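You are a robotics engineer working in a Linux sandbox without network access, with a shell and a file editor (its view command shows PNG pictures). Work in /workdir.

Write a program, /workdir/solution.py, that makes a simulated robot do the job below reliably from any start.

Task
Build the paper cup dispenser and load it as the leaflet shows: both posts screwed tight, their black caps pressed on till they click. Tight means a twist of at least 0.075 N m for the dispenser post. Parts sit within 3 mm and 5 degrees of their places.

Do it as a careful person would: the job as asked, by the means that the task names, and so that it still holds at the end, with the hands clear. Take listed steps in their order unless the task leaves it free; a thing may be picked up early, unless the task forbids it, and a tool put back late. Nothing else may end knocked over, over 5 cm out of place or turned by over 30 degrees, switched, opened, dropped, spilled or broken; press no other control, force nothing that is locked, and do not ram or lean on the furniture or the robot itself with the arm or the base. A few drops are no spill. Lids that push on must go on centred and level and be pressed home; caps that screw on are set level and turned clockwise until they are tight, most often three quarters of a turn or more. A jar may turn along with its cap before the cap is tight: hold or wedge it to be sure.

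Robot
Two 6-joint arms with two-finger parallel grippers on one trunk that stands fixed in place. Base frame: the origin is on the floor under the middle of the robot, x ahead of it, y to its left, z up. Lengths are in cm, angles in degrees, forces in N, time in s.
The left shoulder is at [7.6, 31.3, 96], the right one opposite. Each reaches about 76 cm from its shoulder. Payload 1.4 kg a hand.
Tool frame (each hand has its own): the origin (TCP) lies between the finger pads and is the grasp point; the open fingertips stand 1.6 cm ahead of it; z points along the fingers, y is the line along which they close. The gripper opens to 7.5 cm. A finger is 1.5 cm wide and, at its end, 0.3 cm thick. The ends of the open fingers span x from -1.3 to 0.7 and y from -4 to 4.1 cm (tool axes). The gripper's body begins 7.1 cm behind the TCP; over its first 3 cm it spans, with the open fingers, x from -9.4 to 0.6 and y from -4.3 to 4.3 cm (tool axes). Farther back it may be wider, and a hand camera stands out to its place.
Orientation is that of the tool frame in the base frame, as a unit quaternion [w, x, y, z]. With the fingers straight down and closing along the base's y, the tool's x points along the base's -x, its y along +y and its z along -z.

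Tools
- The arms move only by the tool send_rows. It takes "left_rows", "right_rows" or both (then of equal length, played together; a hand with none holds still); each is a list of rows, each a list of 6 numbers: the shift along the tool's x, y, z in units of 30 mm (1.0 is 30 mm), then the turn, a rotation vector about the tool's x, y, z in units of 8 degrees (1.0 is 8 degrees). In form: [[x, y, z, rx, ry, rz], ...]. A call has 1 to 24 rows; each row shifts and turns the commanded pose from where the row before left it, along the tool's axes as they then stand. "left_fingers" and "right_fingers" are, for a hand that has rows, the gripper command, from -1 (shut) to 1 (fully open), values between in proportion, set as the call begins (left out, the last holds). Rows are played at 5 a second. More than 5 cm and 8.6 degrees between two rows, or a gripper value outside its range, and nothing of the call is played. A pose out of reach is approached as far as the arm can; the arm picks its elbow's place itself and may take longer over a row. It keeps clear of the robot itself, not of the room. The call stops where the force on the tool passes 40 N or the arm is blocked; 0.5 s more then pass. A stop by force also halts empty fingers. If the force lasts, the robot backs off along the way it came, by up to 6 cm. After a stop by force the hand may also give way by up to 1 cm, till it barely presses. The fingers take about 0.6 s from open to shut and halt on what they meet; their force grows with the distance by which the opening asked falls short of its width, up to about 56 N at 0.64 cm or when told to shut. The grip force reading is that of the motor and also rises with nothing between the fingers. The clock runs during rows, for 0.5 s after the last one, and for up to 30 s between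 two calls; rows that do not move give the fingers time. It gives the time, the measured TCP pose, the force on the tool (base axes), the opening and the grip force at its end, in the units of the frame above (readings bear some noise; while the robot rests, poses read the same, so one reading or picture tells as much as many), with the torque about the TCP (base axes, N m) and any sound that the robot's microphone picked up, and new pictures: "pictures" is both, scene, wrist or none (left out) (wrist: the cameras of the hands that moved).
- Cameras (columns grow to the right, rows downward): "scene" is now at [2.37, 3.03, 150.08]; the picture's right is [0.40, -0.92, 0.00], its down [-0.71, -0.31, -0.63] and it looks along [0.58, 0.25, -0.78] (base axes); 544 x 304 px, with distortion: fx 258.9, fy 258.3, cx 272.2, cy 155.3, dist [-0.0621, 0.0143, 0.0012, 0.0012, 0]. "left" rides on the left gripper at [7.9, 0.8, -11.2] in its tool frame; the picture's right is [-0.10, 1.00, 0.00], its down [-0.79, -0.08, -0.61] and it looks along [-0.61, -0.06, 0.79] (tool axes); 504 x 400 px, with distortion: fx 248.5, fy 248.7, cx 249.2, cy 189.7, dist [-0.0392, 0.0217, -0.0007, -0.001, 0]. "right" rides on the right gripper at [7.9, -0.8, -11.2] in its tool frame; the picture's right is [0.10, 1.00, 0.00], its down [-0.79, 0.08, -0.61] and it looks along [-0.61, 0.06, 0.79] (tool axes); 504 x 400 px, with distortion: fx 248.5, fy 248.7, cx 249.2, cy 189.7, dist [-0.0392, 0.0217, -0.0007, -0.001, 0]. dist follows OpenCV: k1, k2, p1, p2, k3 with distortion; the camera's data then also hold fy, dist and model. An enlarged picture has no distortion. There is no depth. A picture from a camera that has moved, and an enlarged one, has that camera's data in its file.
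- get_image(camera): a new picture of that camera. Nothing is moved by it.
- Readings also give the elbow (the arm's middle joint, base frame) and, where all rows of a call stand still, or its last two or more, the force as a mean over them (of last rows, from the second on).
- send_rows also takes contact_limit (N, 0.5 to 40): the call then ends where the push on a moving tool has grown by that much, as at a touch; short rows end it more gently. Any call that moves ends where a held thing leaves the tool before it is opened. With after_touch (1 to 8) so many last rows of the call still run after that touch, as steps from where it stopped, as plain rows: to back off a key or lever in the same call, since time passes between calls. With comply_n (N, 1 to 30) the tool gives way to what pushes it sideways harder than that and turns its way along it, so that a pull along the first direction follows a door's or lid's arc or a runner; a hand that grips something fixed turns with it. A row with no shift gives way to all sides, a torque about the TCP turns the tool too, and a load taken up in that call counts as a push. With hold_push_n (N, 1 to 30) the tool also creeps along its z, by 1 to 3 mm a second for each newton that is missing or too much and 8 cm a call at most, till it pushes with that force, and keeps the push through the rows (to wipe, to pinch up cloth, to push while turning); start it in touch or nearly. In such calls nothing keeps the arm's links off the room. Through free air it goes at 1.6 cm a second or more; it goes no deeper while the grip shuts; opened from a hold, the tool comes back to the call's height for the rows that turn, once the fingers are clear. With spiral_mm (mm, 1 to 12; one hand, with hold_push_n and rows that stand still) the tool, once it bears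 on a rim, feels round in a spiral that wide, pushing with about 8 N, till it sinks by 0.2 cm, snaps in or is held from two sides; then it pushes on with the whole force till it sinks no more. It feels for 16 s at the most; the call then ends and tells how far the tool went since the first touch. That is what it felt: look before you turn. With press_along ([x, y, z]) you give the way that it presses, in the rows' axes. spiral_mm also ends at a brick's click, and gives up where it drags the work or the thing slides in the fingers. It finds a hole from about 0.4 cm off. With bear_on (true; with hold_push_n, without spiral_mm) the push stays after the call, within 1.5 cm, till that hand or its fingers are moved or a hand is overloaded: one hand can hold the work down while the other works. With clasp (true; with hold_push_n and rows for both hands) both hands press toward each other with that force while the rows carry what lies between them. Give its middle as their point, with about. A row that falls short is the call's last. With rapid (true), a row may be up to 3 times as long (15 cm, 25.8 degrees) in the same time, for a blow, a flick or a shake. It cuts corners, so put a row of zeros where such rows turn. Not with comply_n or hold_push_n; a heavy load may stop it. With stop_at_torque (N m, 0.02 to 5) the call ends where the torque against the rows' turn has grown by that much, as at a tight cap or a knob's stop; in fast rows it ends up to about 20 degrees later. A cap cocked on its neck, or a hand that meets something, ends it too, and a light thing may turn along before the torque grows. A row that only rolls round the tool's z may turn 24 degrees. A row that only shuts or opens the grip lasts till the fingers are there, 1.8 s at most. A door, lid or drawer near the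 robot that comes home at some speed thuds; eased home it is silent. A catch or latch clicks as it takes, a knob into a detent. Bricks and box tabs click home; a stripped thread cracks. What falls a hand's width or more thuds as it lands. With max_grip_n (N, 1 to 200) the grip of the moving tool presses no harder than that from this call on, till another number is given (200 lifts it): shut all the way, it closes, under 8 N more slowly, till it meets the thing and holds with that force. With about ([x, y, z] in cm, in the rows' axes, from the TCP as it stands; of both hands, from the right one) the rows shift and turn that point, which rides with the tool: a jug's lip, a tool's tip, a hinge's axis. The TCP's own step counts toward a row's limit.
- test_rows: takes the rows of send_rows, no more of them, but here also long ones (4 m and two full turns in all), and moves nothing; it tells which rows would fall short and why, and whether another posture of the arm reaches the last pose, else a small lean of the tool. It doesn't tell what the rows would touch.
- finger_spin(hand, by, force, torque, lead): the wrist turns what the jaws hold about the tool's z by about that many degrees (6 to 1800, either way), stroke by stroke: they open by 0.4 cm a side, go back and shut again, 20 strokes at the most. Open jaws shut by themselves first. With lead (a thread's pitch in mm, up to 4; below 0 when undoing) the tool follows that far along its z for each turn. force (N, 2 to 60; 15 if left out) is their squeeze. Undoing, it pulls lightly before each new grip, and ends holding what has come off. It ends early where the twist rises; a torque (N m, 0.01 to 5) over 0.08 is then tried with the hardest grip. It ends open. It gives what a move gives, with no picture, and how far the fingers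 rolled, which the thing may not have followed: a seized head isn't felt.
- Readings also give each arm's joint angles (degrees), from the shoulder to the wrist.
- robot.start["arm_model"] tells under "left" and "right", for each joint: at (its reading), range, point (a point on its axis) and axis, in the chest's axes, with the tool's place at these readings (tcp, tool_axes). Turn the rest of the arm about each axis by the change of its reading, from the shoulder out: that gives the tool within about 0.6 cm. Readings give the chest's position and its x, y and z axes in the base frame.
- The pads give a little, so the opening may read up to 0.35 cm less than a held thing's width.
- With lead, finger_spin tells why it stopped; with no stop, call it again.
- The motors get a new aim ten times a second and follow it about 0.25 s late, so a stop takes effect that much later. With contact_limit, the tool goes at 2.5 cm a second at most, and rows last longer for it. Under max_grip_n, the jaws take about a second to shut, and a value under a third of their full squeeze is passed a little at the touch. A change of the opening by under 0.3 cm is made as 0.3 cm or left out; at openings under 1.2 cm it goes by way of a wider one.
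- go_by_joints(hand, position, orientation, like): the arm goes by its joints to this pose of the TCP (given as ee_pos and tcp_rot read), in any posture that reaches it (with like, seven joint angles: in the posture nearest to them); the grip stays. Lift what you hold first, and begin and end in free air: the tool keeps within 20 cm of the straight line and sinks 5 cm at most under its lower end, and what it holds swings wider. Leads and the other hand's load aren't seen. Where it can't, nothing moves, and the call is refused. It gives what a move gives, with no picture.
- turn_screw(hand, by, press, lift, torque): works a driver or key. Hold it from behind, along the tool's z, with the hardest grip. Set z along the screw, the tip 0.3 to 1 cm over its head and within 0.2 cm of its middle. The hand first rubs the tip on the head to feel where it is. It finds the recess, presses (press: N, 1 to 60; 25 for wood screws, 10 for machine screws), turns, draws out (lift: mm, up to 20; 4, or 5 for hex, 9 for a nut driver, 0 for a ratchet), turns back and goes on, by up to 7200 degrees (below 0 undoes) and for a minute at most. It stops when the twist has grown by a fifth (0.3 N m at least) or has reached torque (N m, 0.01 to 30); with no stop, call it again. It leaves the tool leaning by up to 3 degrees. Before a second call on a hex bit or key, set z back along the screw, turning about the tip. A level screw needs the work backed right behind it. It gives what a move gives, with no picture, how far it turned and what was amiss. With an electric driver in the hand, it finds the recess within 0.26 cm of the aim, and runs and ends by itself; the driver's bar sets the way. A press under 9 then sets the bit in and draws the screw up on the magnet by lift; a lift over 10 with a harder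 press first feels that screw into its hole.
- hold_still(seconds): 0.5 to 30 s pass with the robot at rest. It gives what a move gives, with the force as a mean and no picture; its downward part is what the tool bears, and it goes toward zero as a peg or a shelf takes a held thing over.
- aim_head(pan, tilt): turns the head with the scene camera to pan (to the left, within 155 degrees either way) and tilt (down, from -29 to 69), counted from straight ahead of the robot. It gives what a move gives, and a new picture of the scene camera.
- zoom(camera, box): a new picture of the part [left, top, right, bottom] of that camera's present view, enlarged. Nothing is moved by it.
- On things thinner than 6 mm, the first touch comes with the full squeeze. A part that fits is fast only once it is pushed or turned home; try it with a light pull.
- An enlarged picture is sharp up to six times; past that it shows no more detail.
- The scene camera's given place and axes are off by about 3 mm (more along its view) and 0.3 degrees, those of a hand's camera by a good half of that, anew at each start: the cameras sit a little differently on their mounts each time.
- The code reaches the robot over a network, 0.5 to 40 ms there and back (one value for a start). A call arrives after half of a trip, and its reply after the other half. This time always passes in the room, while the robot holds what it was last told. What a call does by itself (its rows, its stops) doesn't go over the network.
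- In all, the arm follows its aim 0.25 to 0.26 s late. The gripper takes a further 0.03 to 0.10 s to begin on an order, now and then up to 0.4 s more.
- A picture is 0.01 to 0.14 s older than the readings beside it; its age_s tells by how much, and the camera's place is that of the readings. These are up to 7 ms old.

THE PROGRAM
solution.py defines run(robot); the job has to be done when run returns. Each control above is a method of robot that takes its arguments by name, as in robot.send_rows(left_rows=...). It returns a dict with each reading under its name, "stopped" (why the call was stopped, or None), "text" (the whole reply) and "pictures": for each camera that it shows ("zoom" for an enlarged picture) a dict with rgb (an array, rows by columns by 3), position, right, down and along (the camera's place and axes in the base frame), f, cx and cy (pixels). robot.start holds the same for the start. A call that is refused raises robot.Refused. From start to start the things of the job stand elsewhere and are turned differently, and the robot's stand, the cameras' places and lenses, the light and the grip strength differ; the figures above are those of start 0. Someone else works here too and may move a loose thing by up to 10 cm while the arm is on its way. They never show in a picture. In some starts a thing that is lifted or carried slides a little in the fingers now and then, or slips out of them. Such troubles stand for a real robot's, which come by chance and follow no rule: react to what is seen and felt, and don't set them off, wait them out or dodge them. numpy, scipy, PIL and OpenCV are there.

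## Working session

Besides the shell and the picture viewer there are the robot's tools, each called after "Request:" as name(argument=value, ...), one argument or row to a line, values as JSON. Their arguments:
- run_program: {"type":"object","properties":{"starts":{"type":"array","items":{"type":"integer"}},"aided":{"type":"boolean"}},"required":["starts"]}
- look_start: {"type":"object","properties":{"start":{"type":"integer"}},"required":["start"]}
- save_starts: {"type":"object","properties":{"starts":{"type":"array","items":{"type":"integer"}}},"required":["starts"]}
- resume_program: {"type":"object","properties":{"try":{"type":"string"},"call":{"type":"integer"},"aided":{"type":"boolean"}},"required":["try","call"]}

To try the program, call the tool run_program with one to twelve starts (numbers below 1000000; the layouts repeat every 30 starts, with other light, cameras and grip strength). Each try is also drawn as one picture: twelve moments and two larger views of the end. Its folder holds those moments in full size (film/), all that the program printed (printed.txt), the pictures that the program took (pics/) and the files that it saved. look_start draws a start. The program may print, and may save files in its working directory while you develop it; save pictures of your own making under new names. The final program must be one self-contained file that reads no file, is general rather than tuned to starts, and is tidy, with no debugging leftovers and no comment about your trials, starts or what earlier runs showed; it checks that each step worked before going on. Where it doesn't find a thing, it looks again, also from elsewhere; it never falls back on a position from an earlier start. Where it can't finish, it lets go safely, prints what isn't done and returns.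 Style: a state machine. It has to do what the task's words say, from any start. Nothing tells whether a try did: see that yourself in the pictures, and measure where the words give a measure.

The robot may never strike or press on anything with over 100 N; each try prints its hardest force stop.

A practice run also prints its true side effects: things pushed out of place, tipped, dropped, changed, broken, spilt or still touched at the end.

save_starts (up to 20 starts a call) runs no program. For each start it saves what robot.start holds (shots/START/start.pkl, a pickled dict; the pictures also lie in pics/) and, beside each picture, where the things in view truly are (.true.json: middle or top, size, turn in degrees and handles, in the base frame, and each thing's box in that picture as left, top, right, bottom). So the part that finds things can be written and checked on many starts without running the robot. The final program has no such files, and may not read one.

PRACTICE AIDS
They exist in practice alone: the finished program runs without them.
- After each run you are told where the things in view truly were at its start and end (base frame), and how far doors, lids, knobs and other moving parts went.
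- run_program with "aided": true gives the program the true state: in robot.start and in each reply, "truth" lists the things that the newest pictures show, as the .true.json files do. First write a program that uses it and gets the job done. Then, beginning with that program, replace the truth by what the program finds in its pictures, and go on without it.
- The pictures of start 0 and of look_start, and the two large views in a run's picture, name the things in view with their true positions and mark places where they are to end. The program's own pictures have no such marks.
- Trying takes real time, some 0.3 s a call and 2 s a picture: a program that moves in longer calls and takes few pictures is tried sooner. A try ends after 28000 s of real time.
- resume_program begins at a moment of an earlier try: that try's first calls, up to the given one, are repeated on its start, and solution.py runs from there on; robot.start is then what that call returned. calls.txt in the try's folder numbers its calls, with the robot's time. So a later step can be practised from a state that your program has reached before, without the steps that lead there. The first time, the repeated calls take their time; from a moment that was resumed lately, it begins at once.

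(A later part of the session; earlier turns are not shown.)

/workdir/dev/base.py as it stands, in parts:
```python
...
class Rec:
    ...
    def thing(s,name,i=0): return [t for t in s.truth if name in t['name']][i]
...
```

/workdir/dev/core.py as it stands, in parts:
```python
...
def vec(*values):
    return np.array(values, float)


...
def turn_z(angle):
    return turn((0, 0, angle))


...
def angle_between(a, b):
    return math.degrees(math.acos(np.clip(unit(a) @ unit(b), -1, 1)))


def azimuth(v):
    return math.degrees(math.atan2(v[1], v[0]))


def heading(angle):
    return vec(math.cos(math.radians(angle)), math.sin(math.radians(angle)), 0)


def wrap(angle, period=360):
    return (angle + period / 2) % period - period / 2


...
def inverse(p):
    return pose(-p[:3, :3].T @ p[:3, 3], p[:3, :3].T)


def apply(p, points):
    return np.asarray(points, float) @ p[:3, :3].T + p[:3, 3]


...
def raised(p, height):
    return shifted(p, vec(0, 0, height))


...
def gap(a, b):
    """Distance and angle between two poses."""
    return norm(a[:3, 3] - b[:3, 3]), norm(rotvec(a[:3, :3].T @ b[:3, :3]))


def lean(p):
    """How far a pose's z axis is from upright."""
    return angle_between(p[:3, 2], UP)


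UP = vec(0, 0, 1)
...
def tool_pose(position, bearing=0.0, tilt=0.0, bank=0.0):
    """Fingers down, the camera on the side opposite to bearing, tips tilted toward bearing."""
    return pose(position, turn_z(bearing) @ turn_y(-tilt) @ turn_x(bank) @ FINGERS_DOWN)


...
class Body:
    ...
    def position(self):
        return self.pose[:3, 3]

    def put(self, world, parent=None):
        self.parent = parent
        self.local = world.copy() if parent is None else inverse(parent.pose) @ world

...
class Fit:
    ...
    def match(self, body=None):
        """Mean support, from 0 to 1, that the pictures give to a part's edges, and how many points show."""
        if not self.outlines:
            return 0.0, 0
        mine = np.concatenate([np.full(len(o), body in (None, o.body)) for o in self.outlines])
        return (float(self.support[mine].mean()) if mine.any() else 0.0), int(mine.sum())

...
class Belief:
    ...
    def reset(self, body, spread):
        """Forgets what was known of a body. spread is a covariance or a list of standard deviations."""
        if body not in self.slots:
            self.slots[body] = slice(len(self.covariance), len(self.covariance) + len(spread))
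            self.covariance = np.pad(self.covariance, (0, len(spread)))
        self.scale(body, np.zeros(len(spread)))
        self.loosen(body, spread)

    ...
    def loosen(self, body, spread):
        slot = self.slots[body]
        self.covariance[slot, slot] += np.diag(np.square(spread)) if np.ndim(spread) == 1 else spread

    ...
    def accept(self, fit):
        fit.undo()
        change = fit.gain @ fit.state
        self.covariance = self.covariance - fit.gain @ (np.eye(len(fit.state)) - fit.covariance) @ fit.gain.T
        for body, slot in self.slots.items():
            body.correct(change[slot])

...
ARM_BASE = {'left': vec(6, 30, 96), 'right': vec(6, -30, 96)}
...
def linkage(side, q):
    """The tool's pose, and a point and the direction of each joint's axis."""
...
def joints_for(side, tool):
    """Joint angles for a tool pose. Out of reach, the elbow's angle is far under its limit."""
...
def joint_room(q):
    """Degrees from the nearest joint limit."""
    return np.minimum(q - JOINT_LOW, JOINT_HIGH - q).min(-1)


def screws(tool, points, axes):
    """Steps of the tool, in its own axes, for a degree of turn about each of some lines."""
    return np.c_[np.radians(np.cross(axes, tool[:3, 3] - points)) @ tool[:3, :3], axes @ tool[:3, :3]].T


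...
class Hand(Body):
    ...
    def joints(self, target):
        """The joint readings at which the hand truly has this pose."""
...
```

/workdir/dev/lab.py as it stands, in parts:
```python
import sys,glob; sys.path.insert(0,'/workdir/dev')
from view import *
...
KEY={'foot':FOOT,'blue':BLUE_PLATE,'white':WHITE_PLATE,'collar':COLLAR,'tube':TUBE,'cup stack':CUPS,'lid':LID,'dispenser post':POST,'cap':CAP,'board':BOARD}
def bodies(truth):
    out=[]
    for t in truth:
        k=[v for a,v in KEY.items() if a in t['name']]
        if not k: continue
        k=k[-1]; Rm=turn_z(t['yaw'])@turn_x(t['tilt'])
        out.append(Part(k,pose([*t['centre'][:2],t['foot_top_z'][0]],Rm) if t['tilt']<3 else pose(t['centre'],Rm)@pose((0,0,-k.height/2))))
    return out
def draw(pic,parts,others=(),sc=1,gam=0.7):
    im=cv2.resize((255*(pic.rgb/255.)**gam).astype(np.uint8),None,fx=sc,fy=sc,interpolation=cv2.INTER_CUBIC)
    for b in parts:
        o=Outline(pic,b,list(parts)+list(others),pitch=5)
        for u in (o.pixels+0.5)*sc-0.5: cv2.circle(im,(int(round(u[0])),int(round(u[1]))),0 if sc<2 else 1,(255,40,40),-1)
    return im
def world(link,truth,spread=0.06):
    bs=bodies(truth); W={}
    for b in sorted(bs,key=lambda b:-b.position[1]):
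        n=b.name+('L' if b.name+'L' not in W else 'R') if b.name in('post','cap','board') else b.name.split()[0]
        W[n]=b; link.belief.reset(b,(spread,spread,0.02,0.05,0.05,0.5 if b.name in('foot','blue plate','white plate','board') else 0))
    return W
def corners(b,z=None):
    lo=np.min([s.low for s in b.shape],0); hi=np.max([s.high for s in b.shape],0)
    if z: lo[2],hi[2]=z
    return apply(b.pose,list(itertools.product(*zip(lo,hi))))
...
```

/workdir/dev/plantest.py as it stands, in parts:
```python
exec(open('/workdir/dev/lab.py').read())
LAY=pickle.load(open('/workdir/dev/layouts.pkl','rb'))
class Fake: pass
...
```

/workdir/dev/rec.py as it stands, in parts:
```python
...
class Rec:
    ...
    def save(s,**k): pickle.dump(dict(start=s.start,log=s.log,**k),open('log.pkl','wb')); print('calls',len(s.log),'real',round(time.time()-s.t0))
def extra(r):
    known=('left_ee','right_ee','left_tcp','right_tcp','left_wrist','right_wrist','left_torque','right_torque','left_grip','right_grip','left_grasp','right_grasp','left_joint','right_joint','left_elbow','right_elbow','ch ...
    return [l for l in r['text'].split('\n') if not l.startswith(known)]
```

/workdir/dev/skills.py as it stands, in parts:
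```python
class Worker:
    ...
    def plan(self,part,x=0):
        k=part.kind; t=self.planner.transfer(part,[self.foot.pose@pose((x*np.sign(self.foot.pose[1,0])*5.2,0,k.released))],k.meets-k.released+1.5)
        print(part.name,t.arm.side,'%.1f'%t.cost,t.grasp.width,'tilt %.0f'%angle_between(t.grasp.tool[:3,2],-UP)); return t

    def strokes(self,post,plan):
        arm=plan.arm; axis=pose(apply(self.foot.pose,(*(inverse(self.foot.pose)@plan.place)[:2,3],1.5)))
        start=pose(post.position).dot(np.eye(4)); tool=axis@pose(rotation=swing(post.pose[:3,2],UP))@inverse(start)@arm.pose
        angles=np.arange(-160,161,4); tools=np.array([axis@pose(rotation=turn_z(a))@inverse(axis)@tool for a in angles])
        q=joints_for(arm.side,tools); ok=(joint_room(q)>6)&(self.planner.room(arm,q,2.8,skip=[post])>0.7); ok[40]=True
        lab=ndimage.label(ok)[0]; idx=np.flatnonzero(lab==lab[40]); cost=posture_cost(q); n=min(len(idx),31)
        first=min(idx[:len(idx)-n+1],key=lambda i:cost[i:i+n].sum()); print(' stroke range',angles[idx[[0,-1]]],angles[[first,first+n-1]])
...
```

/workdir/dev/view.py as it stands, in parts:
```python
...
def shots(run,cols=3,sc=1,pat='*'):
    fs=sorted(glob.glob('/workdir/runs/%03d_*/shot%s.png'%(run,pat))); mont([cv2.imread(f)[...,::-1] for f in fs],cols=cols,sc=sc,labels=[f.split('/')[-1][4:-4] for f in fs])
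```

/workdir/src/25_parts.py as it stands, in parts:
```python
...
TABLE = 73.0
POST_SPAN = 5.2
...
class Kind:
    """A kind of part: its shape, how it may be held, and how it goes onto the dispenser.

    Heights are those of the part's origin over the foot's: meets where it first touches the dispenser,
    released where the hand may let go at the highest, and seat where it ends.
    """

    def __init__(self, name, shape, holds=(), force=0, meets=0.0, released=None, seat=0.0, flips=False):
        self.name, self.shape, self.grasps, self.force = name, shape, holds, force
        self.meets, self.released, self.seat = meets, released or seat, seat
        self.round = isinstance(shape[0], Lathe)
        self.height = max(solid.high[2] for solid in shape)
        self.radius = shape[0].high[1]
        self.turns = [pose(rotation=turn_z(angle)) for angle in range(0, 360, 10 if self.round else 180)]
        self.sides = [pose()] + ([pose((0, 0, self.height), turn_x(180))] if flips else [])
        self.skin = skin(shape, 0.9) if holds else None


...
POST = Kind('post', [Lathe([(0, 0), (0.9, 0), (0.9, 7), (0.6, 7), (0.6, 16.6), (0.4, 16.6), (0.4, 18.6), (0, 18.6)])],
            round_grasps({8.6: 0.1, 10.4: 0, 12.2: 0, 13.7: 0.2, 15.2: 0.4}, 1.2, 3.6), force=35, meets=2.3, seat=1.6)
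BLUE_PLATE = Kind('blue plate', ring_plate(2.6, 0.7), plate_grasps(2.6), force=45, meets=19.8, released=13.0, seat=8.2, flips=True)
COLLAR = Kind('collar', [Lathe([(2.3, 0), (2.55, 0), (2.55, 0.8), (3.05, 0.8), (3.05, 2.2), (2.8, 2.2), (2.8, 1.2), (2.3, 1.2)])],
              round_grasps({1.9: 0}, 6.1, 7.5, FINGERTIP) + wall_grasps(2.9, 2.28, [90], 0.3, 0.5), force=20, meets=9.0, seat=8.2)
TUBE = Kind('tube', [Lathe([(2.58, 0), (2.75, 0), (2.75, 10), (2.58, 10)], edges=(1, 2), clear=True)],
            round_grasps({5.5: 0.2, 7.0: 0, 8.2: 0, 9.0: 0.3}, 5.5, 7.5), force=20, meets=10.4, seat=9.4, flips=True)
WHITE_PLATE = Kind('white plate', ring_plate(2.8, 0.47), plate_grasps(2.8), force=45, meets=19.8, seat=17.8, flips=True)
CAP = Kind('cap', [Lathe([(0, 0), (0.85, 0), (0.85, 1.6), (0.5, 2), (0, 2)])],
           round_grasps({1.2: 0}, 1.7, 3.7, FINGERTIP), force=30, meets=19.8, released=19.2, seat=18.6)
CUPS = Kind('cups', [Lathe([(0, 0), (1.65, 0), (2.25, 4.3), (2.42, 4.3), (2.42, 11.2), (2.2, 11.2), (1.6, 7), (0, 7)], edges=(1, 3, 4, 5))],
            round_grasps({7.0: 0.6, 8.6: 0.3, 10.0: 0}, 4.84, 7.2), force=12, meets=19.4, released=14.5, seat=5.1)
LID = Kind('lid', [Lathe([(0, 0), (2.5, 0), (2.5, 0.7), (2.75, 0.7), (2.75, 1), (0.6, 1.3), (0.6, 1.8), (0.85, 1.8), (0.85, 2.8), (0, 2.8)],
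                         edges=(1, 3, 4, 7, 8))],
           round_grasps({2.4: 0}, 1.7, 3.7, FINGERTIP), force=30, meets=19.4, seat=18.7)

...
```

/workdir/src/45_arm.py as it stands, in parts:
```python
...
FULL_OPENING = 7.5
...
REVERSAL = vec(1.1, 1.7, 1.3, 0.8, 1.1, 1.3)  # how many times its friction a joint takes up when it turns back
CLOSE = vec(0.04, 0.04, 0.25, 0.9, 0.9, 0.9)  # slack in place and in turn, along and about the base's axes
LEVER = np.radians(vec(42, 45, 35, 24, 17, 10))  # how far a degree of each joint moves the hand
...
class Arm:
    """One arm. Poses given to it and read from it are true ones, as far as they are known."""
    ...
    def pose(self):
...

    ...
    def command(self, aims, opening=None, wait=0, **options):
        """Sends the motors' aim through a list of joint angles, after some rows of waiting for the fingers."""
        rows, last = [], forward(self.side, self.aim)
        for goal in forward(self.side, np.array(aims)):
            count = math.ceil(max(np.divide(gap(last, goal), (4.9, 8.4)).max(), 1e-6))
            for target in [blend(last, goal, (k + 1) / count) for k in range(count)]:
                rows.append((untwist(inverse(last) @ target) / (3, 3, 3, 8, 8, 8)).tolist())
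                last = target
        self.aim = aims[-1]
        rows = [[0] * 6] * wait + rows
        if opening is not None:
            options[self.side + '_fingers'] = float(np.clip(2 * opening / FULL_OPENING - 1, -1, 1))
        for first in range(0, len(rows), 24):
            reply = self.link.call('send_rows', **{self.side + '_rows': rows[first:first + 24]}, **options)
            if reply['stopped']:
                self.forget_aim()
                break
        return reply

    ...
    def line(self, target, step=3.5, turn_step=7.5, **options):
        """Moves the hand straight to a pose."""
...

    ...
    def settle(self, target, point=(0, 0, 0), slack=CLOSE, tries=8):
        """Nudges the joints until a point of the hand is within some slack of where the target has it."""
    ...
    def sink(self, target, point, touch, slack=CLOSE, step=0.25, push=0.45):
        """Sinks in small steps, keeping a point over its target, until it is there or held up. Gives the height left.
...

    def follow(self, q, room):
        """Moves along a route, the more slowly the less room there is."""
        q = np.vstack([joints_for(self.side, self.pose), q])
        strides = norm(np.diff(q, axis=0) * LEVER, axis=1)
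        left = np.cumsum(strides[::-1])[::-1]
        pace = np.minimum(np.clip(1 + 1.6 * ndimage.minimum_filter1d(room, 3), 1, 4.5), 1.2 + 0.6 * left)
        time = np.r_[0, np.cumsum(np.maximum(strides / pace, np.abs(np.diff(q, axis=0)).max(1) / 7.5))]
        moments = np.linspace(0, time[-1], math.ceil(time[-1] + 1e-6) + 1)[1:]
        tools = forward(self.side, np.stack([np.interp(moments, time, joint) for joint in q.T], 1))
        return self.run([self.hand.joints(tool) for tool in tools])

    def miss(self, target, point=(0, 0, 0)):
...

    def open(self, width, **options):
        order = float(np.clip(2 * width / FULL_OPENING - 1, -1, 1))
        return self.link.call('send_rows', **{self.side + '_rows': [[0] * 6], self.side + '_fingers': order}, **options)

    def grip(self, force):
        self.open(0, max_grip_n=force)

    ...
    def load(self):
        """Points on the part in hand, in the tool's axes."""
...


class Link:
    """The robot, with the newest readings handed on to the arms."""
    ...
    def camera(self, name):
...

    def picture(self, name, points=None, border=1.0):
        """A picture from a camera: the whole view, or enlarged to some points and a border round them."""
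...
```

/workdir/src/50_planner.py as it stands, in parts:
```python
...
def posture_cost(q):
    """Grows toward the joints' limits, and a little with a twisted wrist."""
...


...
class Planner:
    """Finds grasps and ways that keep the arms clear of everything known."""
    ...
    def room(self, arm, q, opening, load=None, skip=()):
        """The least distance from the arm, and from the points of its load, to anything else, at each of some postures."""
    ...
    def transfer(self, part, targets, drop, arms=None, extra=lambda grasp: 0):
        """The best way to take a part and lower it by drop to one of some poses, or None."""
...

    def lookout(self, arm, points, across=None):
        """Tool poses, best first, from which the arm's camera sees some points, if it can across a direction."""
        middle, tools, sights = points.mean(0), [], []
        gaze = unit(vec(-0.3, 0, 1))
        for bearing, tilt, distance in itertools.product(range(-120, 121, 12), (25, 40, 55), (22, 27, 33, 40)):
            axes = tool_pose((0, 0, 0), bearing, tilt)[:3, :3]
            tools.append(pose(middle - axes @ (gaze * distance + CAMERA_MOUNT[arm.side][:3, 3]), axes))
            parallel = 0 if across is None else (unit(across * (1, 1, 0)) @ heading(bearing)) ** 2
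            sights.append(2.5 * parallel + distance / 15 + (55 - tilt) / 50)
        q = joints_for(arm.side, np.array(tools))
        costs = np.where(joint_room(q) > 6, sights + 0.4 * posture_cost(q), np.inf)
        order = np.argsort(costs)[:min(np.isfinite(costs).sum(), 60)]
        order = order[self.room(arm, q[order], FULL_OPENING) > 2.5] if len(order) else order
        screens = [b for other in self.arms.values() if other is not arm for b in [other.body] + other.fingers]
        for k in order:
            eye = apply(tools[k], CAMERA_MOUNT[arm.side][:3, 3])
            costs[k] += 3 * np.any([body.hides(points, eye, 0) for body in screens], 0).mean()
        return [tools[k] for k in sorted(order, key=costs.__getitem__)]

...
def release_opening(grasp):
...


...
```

```bash
cd /workdir; ls -la --time-style=full-iso runs/*/printed.txt | tail -12 | cut -c40-; cat runs/017*/printed.txt
```

```text
26 23:10:58.727439396 +0000 runs/017_start30/printed.txt
26 23:10:57.258406636 +0000 runs/017_start31/printed.txt
26 23:10:22.708602160 +0000 runs/017_start32/printed.txt
26 23:11:35.878121929 +0000 runs/017_start33/printed.txt
26 23:11:34.224075386 +0000 runs/017_start34/printed.txt
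26 23:11:39.364605393 +0000 runs/017_start35/printed.txt
26 23:10:23.316602186 +0000 runs/017_start36/printed.txt
26 23:10:21.216602097 +0000 runs/017_start37/printed.txt
26 23:10:21.177450219 +0000 runs/017_start38/printed.txt
26 23:11:00.610799203 +0000 runs/017_start39/printed.txt
26 23:11:39.181581091 +0000 runs/017_start40/printed.txt
26 23:10:59.352334393 +0000 runs/017_start41/printed.txt
calls 10 real 8
calls 10 real 8
calls 10 real 9
calls 10 real 7
calls 10 real 8
calls 10 real 9
calls 10 real 9
calls 10 real 9
calls 10 real 9
calls 10 real 8
calls 10 real 9
calls 10 real 9
```

```bash
cd /workdir; python - <<'E'
s=open('src/45_arm.py').read()
a=s.index('    def follow(')
s=s[:a]+'''    def flex(self, force, point):
        """How far the aim has to lead the joints for a point of the hand to push with some force."""
        _, points, axes = linkage(self.side, self.q)
        return np.cross(axes, (apply(self.pose, point) - points) / 100) @ force / STIFFNESS

    def wiggle(self, point, force, twist_too=0.0):
        """Pushes a point of the hand sideways, round and round and ever harder, so that what it holds finds its hole."""
        share = np.linspace(0.15, 1, 22)
        turning = np.linalg.solve(screws(*linkage(self.side, self.q)), np.r_[np.cross(point, self.pose[2, :3]) * math.pi / 180, self.pose[2, :3]])
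        aims = [self.aim + s * (self.flex(force * heading(50 * k), point) + twist_too * math.sin(1.3 * k) * turning) for k, s in enumerate(share)]
        return self.command(aims + [self.aim])

    def press(self, point, force):
        """Pushes straight down with a point of the hand and eases off again."""
        lead = self.flex(-force * UP, point)
        return self.command([self.aim + share * lead for share in (0.2, 0.4, 0.6, 0.8, 1, 1, 1, 1, 0.6, 0.3, 0)])

'''+s[a:]
s=s.replace("CLOSE = vec(","STIFFNESS = np.radians(vec(80, 75, 75, 10, 10, 10))  # N m for a degree\nCLOSE = vec(")
a=s.index('    def open('); b=s.index('    def grip(')
s=s[:a]+'''    def open(self, width, **options):
        return self.command([self.aim], opening=width, **options)

'''+s[b:]
open('src/45_arm.py','w').write(s)
s=open('src/25_parts.py').read()
s=s.replace('''    Heights are those of the part's origin over the foot's: meets where it first touches the dispenser,
    released where the hand may let go at the highest, and seat where it ends.
    """

    def __init__(self, name, shape, holds=(), force=0, meets=0.0, released=None, seat=0.0, flips=False):
        self.name, self.shape, self.grasps, self.force = name, shape, holds, force
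        self.meets, self.released, self.seat = meets, released or seat, seat
''','''    Heights are those of the part's origin over the foot's: meets where it first touches the dispenser,
    caught where it is past all rims and can't fall off, released where the hand may let go at the highest,
    and seat where it ends.
    """

    def __init__(self, name, shape, holds=(), force=0, meets=0.0, caught=0.0, released=None, seat=0.0, flips=False):
        self.name, self.shape, self.grasps, self.force = name, shape, holds, force
        self.meets, self.caught, self.released, self.seat = meets, caught, released or seat, seat
''')
s=s.replace("meets=2.3, seat=1.6","meets=2.3, caught=1.9, released=1.6, seat=1.2").replace("meets=19.8, released=13.0","meets=19.8, caught=17.2, released=13.0")
s=s.replace("meets=9.0, seat=8.2","meets=9.0, caught=8.55, seat=8.2").replace("meets=10.4, seat=9.4","meets=10.4, caught=9.8, seat=9.4").replace("meets=19.8, seat=17.8","meets=19.8, caught=18.6, seat=17.8")
s=s.replace("meets=19.8, released=19.2","meets=19.8, caught=19.45, released=19.2").replace("meets=19.4, released=14.5","meets=19.4, caught=14.6, released=14.5").replace("meets=19.4, seat=18.7","meets=19.4, caught=19.0, seat=18.7")
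open('src/25_parts.py','w').write(s)
E
cat > src/70_job.py <<'E'
# ---------------------------------------------------------------- the job

STEPS = [(POST, 1), (POST, -1), (BLUE_PLATE, 0), (COLLAR, 0), (TUBE, 0), (WHITE_PLATE, 0), (CAP, 1), (CAP, -1), (CUPS, 0), (LID, 0)]
TIGHT = 0.11  # N m
STROKE = 120
THREAD = 1440  # degrees from the start of a post's thread to its end


class Setback(Exception):
    """Something didn't work out, and the part in question has to be found and taken anew."""


class Job:
    """The state machine. Each state is a method that returns the next one."""

    def __init__(self, robot):
        self.link = Link(robot)
        self.arms, self.belief = self.link.arms, self.link.belief
        self.things, self.fitted = [], []
        self.planner = Planner(self.arms, self.things)
        self.foot = self.part = self.plan = None
        self.setbacks = 0

    # ------------------------------------------------------------ helpers

    @property
    def arm(self):
        return self.plan.arm

    def other(self, arm):
        return next(other for other in self.arms.values() if other is not arm)

    def look(self, *views):
        """Takes pictures, each given as a camera and the points to enlarge, and corrects all poses by them."""
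        fit = self.belief.fit([self.link.picture(*view) for view in views], self.things)
        self.belief.accept(fit)
        return fit

    def travel(self, arm, goal):
        route = self.planner.route(arm, goal, arm.opening, arm.load)
        if route is None:
            raise Setback('no free way for the %s arm' % arm.side)
        if arm.follow(*route)['stopped']:
            raise Setback('the %s arm was stopped' % arm.side)

    def park(self, arm):
        sign = np.sign(ARM_BASE[arm.side][1])
        goal = tool_pose((20, 46 * sign, 99), 35 * sign)
        if gap(arm.pose, goal)[0] > 4:
            self.travel(arm, goal)

    def over(self, height):
        """The pose of the hand at which the part in it is over its place, at some height."""
        place = self.plan.place.copy()
        place[2, 3] = height
        return self.foot.pose @ place @ inverse(self.part.local)

    def offset(self):
        """Where the part is: sideways from its place, and up from the foot."""
        return apply(inverse(self.foot.pose), self.part.position) - self.plan.place[:3, 3] * (1, 1, 0)

    def check_hold(self):
        if not -0.6 < self.arm.opening - self.plan.grasp.width < 0.4 or self.arm.opening < 0.08:
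            raise Setback('the %s is not in the fingers' % self.part.name)

    def expect_slip(self, size=1.0):
        self.belief.loosen(self.part, size * vec(0.15, 0.15, 0.15, 2, 2, 0 if self.part.kind.round else 2))

    # ------------------------------------------------------------ states

    def survey(self):
        for arm in self.arms.values():
            sign = np.sign(ARM_BASE[arm.side][1])
            arm.line(tool_pose((20, 46 * sign, 99), 35 * sign), step=4.5)
        self.find_all()
        return self.calibrate

    def calibrate(self):
        for arm in self.arms.values():
            sign = np.sign(ARM_BASE[arm.side][1])
            for x, y, z, bearing, tilt in ((32, 30, 96, 0, 10), (34, 20, 92, -60, 20), (40, 32, 95, 10, 30)):
                self.travel(arm, tool_pose((x, y * sign, z), bearing * sign, tilt))
                self.look((arm.side, None))
            self.park(arm)
        return self.choose

    def choose(self):
        if len(self.fitted) == len(STEPS):
            return self.finish
        for arm in self.arms.values():
            self.park(arm)
        self.refresh()
        kind, side = STEPS[len(self.fitted)]
        place = pose((side * np.sign(self.foot.pose[1, 0]) * POST_SPAN, 0, kind.released))
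        loose = [thing for thing in self.things if thing.name == kind.name and thing.parent is None]
        plans = [(self.planner.transfer(part, [self.foot.pose @ place], kind.meets - kind.released + 1.5), part)
                 for part in sorted(loose, key=lambda part: -side * part.position[1])]
        plans = [(plan, part) for plan, part in plans if plan]
        if not plans:
            raise Setback('no way to take the %s to its place' % kind.name)
        plan, self.part = plans[0]
        self.plan = plan._replace(place=inverse(self.foot.pose) @ plan.place)
        return self.pick

    def pick(self):
        arm, part, grasp = self.arm, self.part, self.plan.grasp

        def tool(back):
            return part.pose @ self.plan.pick @ grasp.tool @ pose((0, 0, -back))

        arm.open(grasp.opening)
        self.travel(arm, tool(4.5))
        self.confirm(self.look((arm.side, None), (arm.side, part.corners())))
        arm.line(tool(1.8), step=1.5)
        self.confirm(self.look((arm.side, part.corners())))
        arm.line(tool(0), step=1)
        arm.settle(tool(0), slack=vec(0.08, 0.08, 0.12, 1.2, 1.2, 1.2), tries=5)
        arm.grip(part.kind.force)
        self.check_hold()
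        part.put(part.pose @ self.plan.pick, arm.hand)
        arm.held = part
        self.belief.reset(part, np.zeros(6))
        self.expect_slip()
        arm.line(raised(arm.pose, 3), step=1)
        self.check_hold()
        self.confirm(self.look((arm.side, part.corners())))
        return self.carry

    def confirm(self, fit):
        support, count = fit.match(self.part)
        if count > 15 and support < 0.2:
            raise Setback('the %s is not where it was' % self.part.name)

    def carry(self):
        arm, part, helper = self.arm, self.part, self.other(self.arm)
        self.travel(arm, self.over(part.kind.meets + 1.8))
        self.check_hold()
        self.expect_slip(2)
        self.cameras = [arm.side, 'scene']
        self.look((arm.side, None))
        self.confirm(self.look_close())
        lookouts = self.planner.lookout(helper, self.zone(), part.position - arm.camera.position)
        if lookouts:
            helper.open(FULL_OPENING)
            self.travel(helper, lookouts[0])
            self.look((helper.side, None))
            self.cameras = [arm.side, helper.side]
        return self.align

    def zone(self):
        return self.part.corners((-2.5, min(self.part.kind.height, 3)))

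    def look_close(self):
        return self.look(*[(camera, self.zone()) for camera in self.cameras])

    @property
    def slack(self):
        return CLOSE * (1, 1, 1, 1, 1, 6 if self.part.kind.round else 0.4)

    def align(self):
        arm, part = self.arm, self.part
        arm.line(self.over(part.kind.meets + 0.8), step=1)
        for _ in range(3):
            self.look_close()
            before = self.offset()
            arm.settle(self.over(part.kind.meets + 0.35), part.local[:3, 3], self.slack, tries=6)
            if norm(self.offset() - before) < 0.15:
                break
        return self.insert

    def insert(self):
        arm, part, kind = self.arm, self.part, self.part.kind
        goal = max(kind.caught - 0.6, kind.released - 0.3)
        for force in (0.8, 1.4, None):
            arm.sink(self.over(goal), part.local[:3, 3], kind.meets + 0.15 - goal, self.slack)
            if self.offset()[2] < kind.caught or force is None:
                break
            arm.wiggle(part.local[:3, 3], force, 0 if kind.round else 2 * force)
        self.expect_slip()
        self.look_close()
        if self.offset()[2] < kind.caught and lean(part.pose) < 6:
            return self.screw if kind is POST else self.slide
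        self.setbacks += 1
        if self.setbacks > 4:
            raise Setback('the %s does not go in' % part.name)
        arm.line(raised(arm.pose, kind.meets + 1.2 - self.offset()[2]), step=1)
        return self.align

    def slide(self):
        arm, part = self.arm, self.part
        heights = np.arange(self.offset()[2], part.kind.seat - 0.2, -0.2)
        q = joints_for(arm.side, np.array([self.over(height) for height in heights]))
        free = (joint_room(q) > 3) & (self.planner.room(arm, q, release_opening(self.plan.grasp), skip=[part]) > 0.3)
        lowest = min(heights[max(np.argmin(np.r_[free, False]) - 1, 0)], part.kind.released) if len(heights) else part.kind.released
        if self.offset()[2] - lowest > 0.8:
            arm.line(self.over(lowest + 0.3), step=0.6, free=False)
        arm.sink(self.over(lowest), part.local[:3, 3], 1.0, self.slack * 3, push=0.3)
        return self.release

    def screw(self):
        arm, post = self.arm, self.part
        self.park(self.other(arm))
        tools, at, first, last = self.planner.strokes(arm, post, self.over(1.5), STROKE)
        self.mount(1.5)

        def sweep(start, end, rise, **options):
            picks = np.linspace(start, end, 2 + abs(start - end) // 2).round().astype(int)[1:]
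            return arm.run([arm.hand.joints(raised(tools[k], rise)) for k in picks], **options)

        turned = stops = 0
        while stops < 2 or turned < THREAD - 150:
            if turned > THREAD + 500 or stops > 5:
                raise Setback('the post does not get tight')
            if turned or stops:
                sweep(at, first, 0.1, opening=2.8, wait=1)
                arm.settle(tools[first], slack=vec(0.25, 0.25, 0.6, 2, 2, 2), tries=2)
                at = first
            reply = sweep(at, last, -0.3, free=False, opening=0, wait=2, max_grip_n=post.kind.force, stop_at_torque=TIGHT)
            self.check_hold()
            before, at = at, int(np.argmin([gap(tool, arm.pose)[1] for tool in tools]))
            turned += gap(tools[before], tools[at])[1]
            stops = stops + 1 if reply['stopped'] else 0
        return self.release

    def mount(self, height):
        place = self.plan.place.copy()
        place[2, 3] = height
        self.part.put(self.foot.pose @ place, self.foot)
        self.arm.held = None
        self.belief.reset(self.part, (0.04, 0.04, 0.08, 0.3, 0.3, 0 if self.part.kind.round else 0.4))

    def release(self):
        arm = self.arm
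        arm.open(release_opening(self.plan.grasp))
        self.mount(self.part.kind.seat)
        arm.line(arm.pose @ pose((0, 0, -4.5)), step=1.2)
        return self.inspect

    def inspect(self):
        self.belief.loosen(self.part, (0.05, 0.05, 0.3, 1, 1, 0))
        self.belief.loosen(self.foot, (0.05, 0.05, 0, 0, 0, 0.4))
        self.look((self.arm.side, self.part.corners()), ('scene', self.part.corners()))
        self.fitted.append(self.part)
        self.setbacks = 0
        return self.choose

    def finish(self):
        for arm in self.arms.values():
            self.park(arm)
        return None
E
python - <<'E'
s=open('/workdir/src/50_planner.py').read()
a=s.index('    def lookout(')
s=s[:a]+'''    def strokes(self, arm, post, tool, length):
        """Tool poses 4 degrees apart, clockwise round a post; the index of the given one, and those of the best stroke's ends."""
        axis = pose(apply(tool, post.local[:3, 3]))
        tools = np.array([axis @ pose(rotation=turn_z(angle)) @ inverse(axis) @ tool for angle in range(160, -161, -4)])
        q, given = joints_for(arm.side, tools), len(tools) // 2
        free = (joint_room(q) > 6) & (self.room(arm, q, 2.8, skip=[post]) > 0.7)
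        free[given] = True
        stretches = ndimage.label(free)[0]
        within = np.flatnonzero(stretches == stretches[given])
        count = min(len(within), length // 4 + 1)
        first = within[np.convolve(posture_cost(q[within]), np.ones(count), 'valid').argmin()]
        return tools, given, first, first + count - 1

'''+s[a:]
open('/workdir/src/50_planner.py','w').write(s)
E
cat > dev/devjob.py <<'E'
import sys; sys.path.insert(0,'/workdir/dev')
from lab import *
import lab,traceback
LAY=pickle.load(open('/workdir/dev/layouts.pkl','rb'))
class Dev(Job):
    aided=True; shots=True
    def say(self,*a): print('[%d %.0fs]'%(self.base+len(self.link.robot.log),self.link.robot.last.get('time_s',0)),*a,flush=True)
    def find_all(self):
        R=self.link.robot; R.get_image(camera='scene'); f=[t for t in R.truth if 'foot' in t['name']][0]
        lay=min(LAY.values() if isinstance(LAY,dict) else LAY,key=lambda L:norm(np.subtract([t for t in L if 'foot' in t['name']][0]['centre'],f['centre'])))
        ts=list(R.truth)
        ts+=[t for t in lay if not any(u['name']==t['name'] and norm(np.subtract(u['centre'],t['centre']))<2 for u in ts)]
        W=world(self.link,ts); self.things+=W.values(); self.foot=W['foot']; self.look(('scene',None))
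    def refresh(self):
        R=self.link.robot; R.get_image(camera='scene')
        for b in bodies(R.truth):
            same=[t for t in self.things if t.kind is b.kind]
            t=min(same,key=lambda t:norm(t.middle-b.middle))
            if t.parent is None and norm(t.middle-b.middle)>0.6:
                self.say('MOVED',t.name,t.position,b.position); t.put(b.pose); self.belief.reset(t,(.1,.1,.05,.5,.5,.5))
    def truth(self,part=None):
        part=part or self.part; R=self.link.robot
        if not R.truth: return ''
        ts=[t for t in R.truth if [v for a,v in KEY.items() if a in t['name']][-1:]==[part.kind]]
        if not ts: return 'unseen'
        t=min(ts,key=lambda t:norm(t['centre']-part.middle)); return 'true-est %s tilt %s z0 %.1f'%(t['centre']-part.middle,t['tilt'],t['foot_top_z'][0]-TABLE)
    def look(self,*views):
        before=self.part.pose.copy() if self.part else None; fit=Job.look(self,*views)
        if self.part:
            p=self.part; self.say('  look',[v[0][0]+('z' if v[1] is not None else '') for v in views],'%.2f/%d'%fit.match(p),'moved',p.position-before[:3,3],'%.1f'%gap(before,p.pose)[1],
              *(['off',self.offset(),'lean %.1f yaw %.1f'%(lean(p.pose),0 if p.kind.round else wrap(azimuth((inverse(self.foot.pose)@p.pose)[:3,0]),180))] if self.state not in('pick','choose') else []),self.truth())
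        if self.shots:
            for k,p in enumerate(fit.pictures): cv2.imwrite('shot%04d_%d_%s.jpg'%(self.base+len(self.link.robot.log),k,self.state),draw(p,self.things)[...,::-1],[1,92])
        self.link.robot.log[-1]['fit']=[(p.camera.pose.copy(),[(t.name,t.pose.copy()) for t in self.things],{s:(a.pose.copy(),a.opening) for s,a in self.arms.items()}) for p in fit.pictures]
        return fit
def spy(cls,name):
    f=getattr(cls,name)
    def g(self,*a,**k):
        r=f(self,*a,**k); j=JOB[0]
        if j.plan and j.part and j.state not in('pick','choose'): j.say('  ',name,r if not isinstance(r,dict) else extra(r),'off',j.offset(),'lean %.1f'%lean(j.part.pose),'lag',self.aim-self.q-self.bias)
        else: j.say('  ',name,r if not isinstance(r,dict) else extra(r),self.miss(a[0]) if name=='settle' else '')
        return r
    setattr(cls,name,g)
JOB=[None]
def drive(robot,resume=None,until=None,cls=Dev,hook=None):
    R=Rec(robot)
    for n in('settle','sink','wiggle','press'): spy(Arm,n)
    if resume:
        job=pickle.load(open(glob.glob('/workdir/runs/%s*/ck_%d_*.pkl'%resume)[0],'rb')); job.__class__=cls; job.link.robot=R; job.base=resume[1]; state=getattr(job,job.state)
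        kinds={k.name:k for k in KEY.values()}
        for t in job.things:
            if t.name in kinds: t.kind=kinds[t.name]; t.shape=t.kind.shape
    else: job=cls(R); job.base=0; state=job.survey
    JOB[0]=job; cmd=Arm.command
    def command(self,*a,**k):
        r=cmd(self,*a,**k)
        if extra(r): job.say('   !',extra(r))
        return r
    Arm.command=command
    try:
        if hook: state=hook(job) or state
        while state:
            job.state=state.__name__; job.link.robot=None
            class P(pickle.Pickler):
                def reducer_override(s,o): return (getkind,(o.name,)) if isinstance(o,Kind) else (getshape,(SHAPES[id(o[0])],)) if isinstance(o,list) and o and id(o[0]) in SHAPES else NotImplemented
            P(open('ck_%d_%s.pkl'%(job.base+len(R.log),job.state),'wb')).dump(job); job.link.robot=R
            if until and until(job): break
            job.say(job.state.upper(),*([job.part.name,job.arm.side,'w',job.plan.grasp.width,'at',job.plan.grasp.tool[:3,3],'tilt %.0f cost %.1f'%(angle_between(job.plan.grasp.tool[:3,2],-UP),job.plan.cost)] if job.state=='pick' else ['opening',job.arm.opening] if job.state=='carry' else []))
            state=state()
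    except Setback as e: job.say('SETBACK',e)
    except Exception: traceback.print_exc(file=sys.stdout)
    finally: R.save()
SHAPES={id(k.shape[0]):k.name for k in KEY.values()}
def getkind(n): return [k for k in KEY.values() if k.name==n][0]
def getshape(n): return getkind(n).shape
E
sed -i 's/shot%s.png/shot%s.[pj][np]g/' dev/view.py
cat > solution.py <<'E'
import sys; sys.path.insert(0,'/workdir/dev')
from devjob import *
def run(robot): drive(robot)
E
python -c "
import sys; sys.path.insert(0,'dev')
from devjob import *
print(type(LAY))
L=pickle.load(open('runs/017_start40/log.pkl','rb')); print([t for t in L['log'][-1]['reply']['truth'] if 'leaf' in t['name']])"
```

```text
<class 'dict'>
[]
```

```bash
cd /workdir; sed -i 's|rows.append((untwist(inverse(last) @ target) / (3, 3, 3, 8, 8, 8)).tolist())|rows.append((untwist(inverse(last) @ target) / (3, 3, 3, 8, 8, 8)).round(6).tolist())|' src/45_arm.py; python -c "
import sys; sys.path.insert(0,'dev')
from devjob import *"
```

```text
(no output)
```

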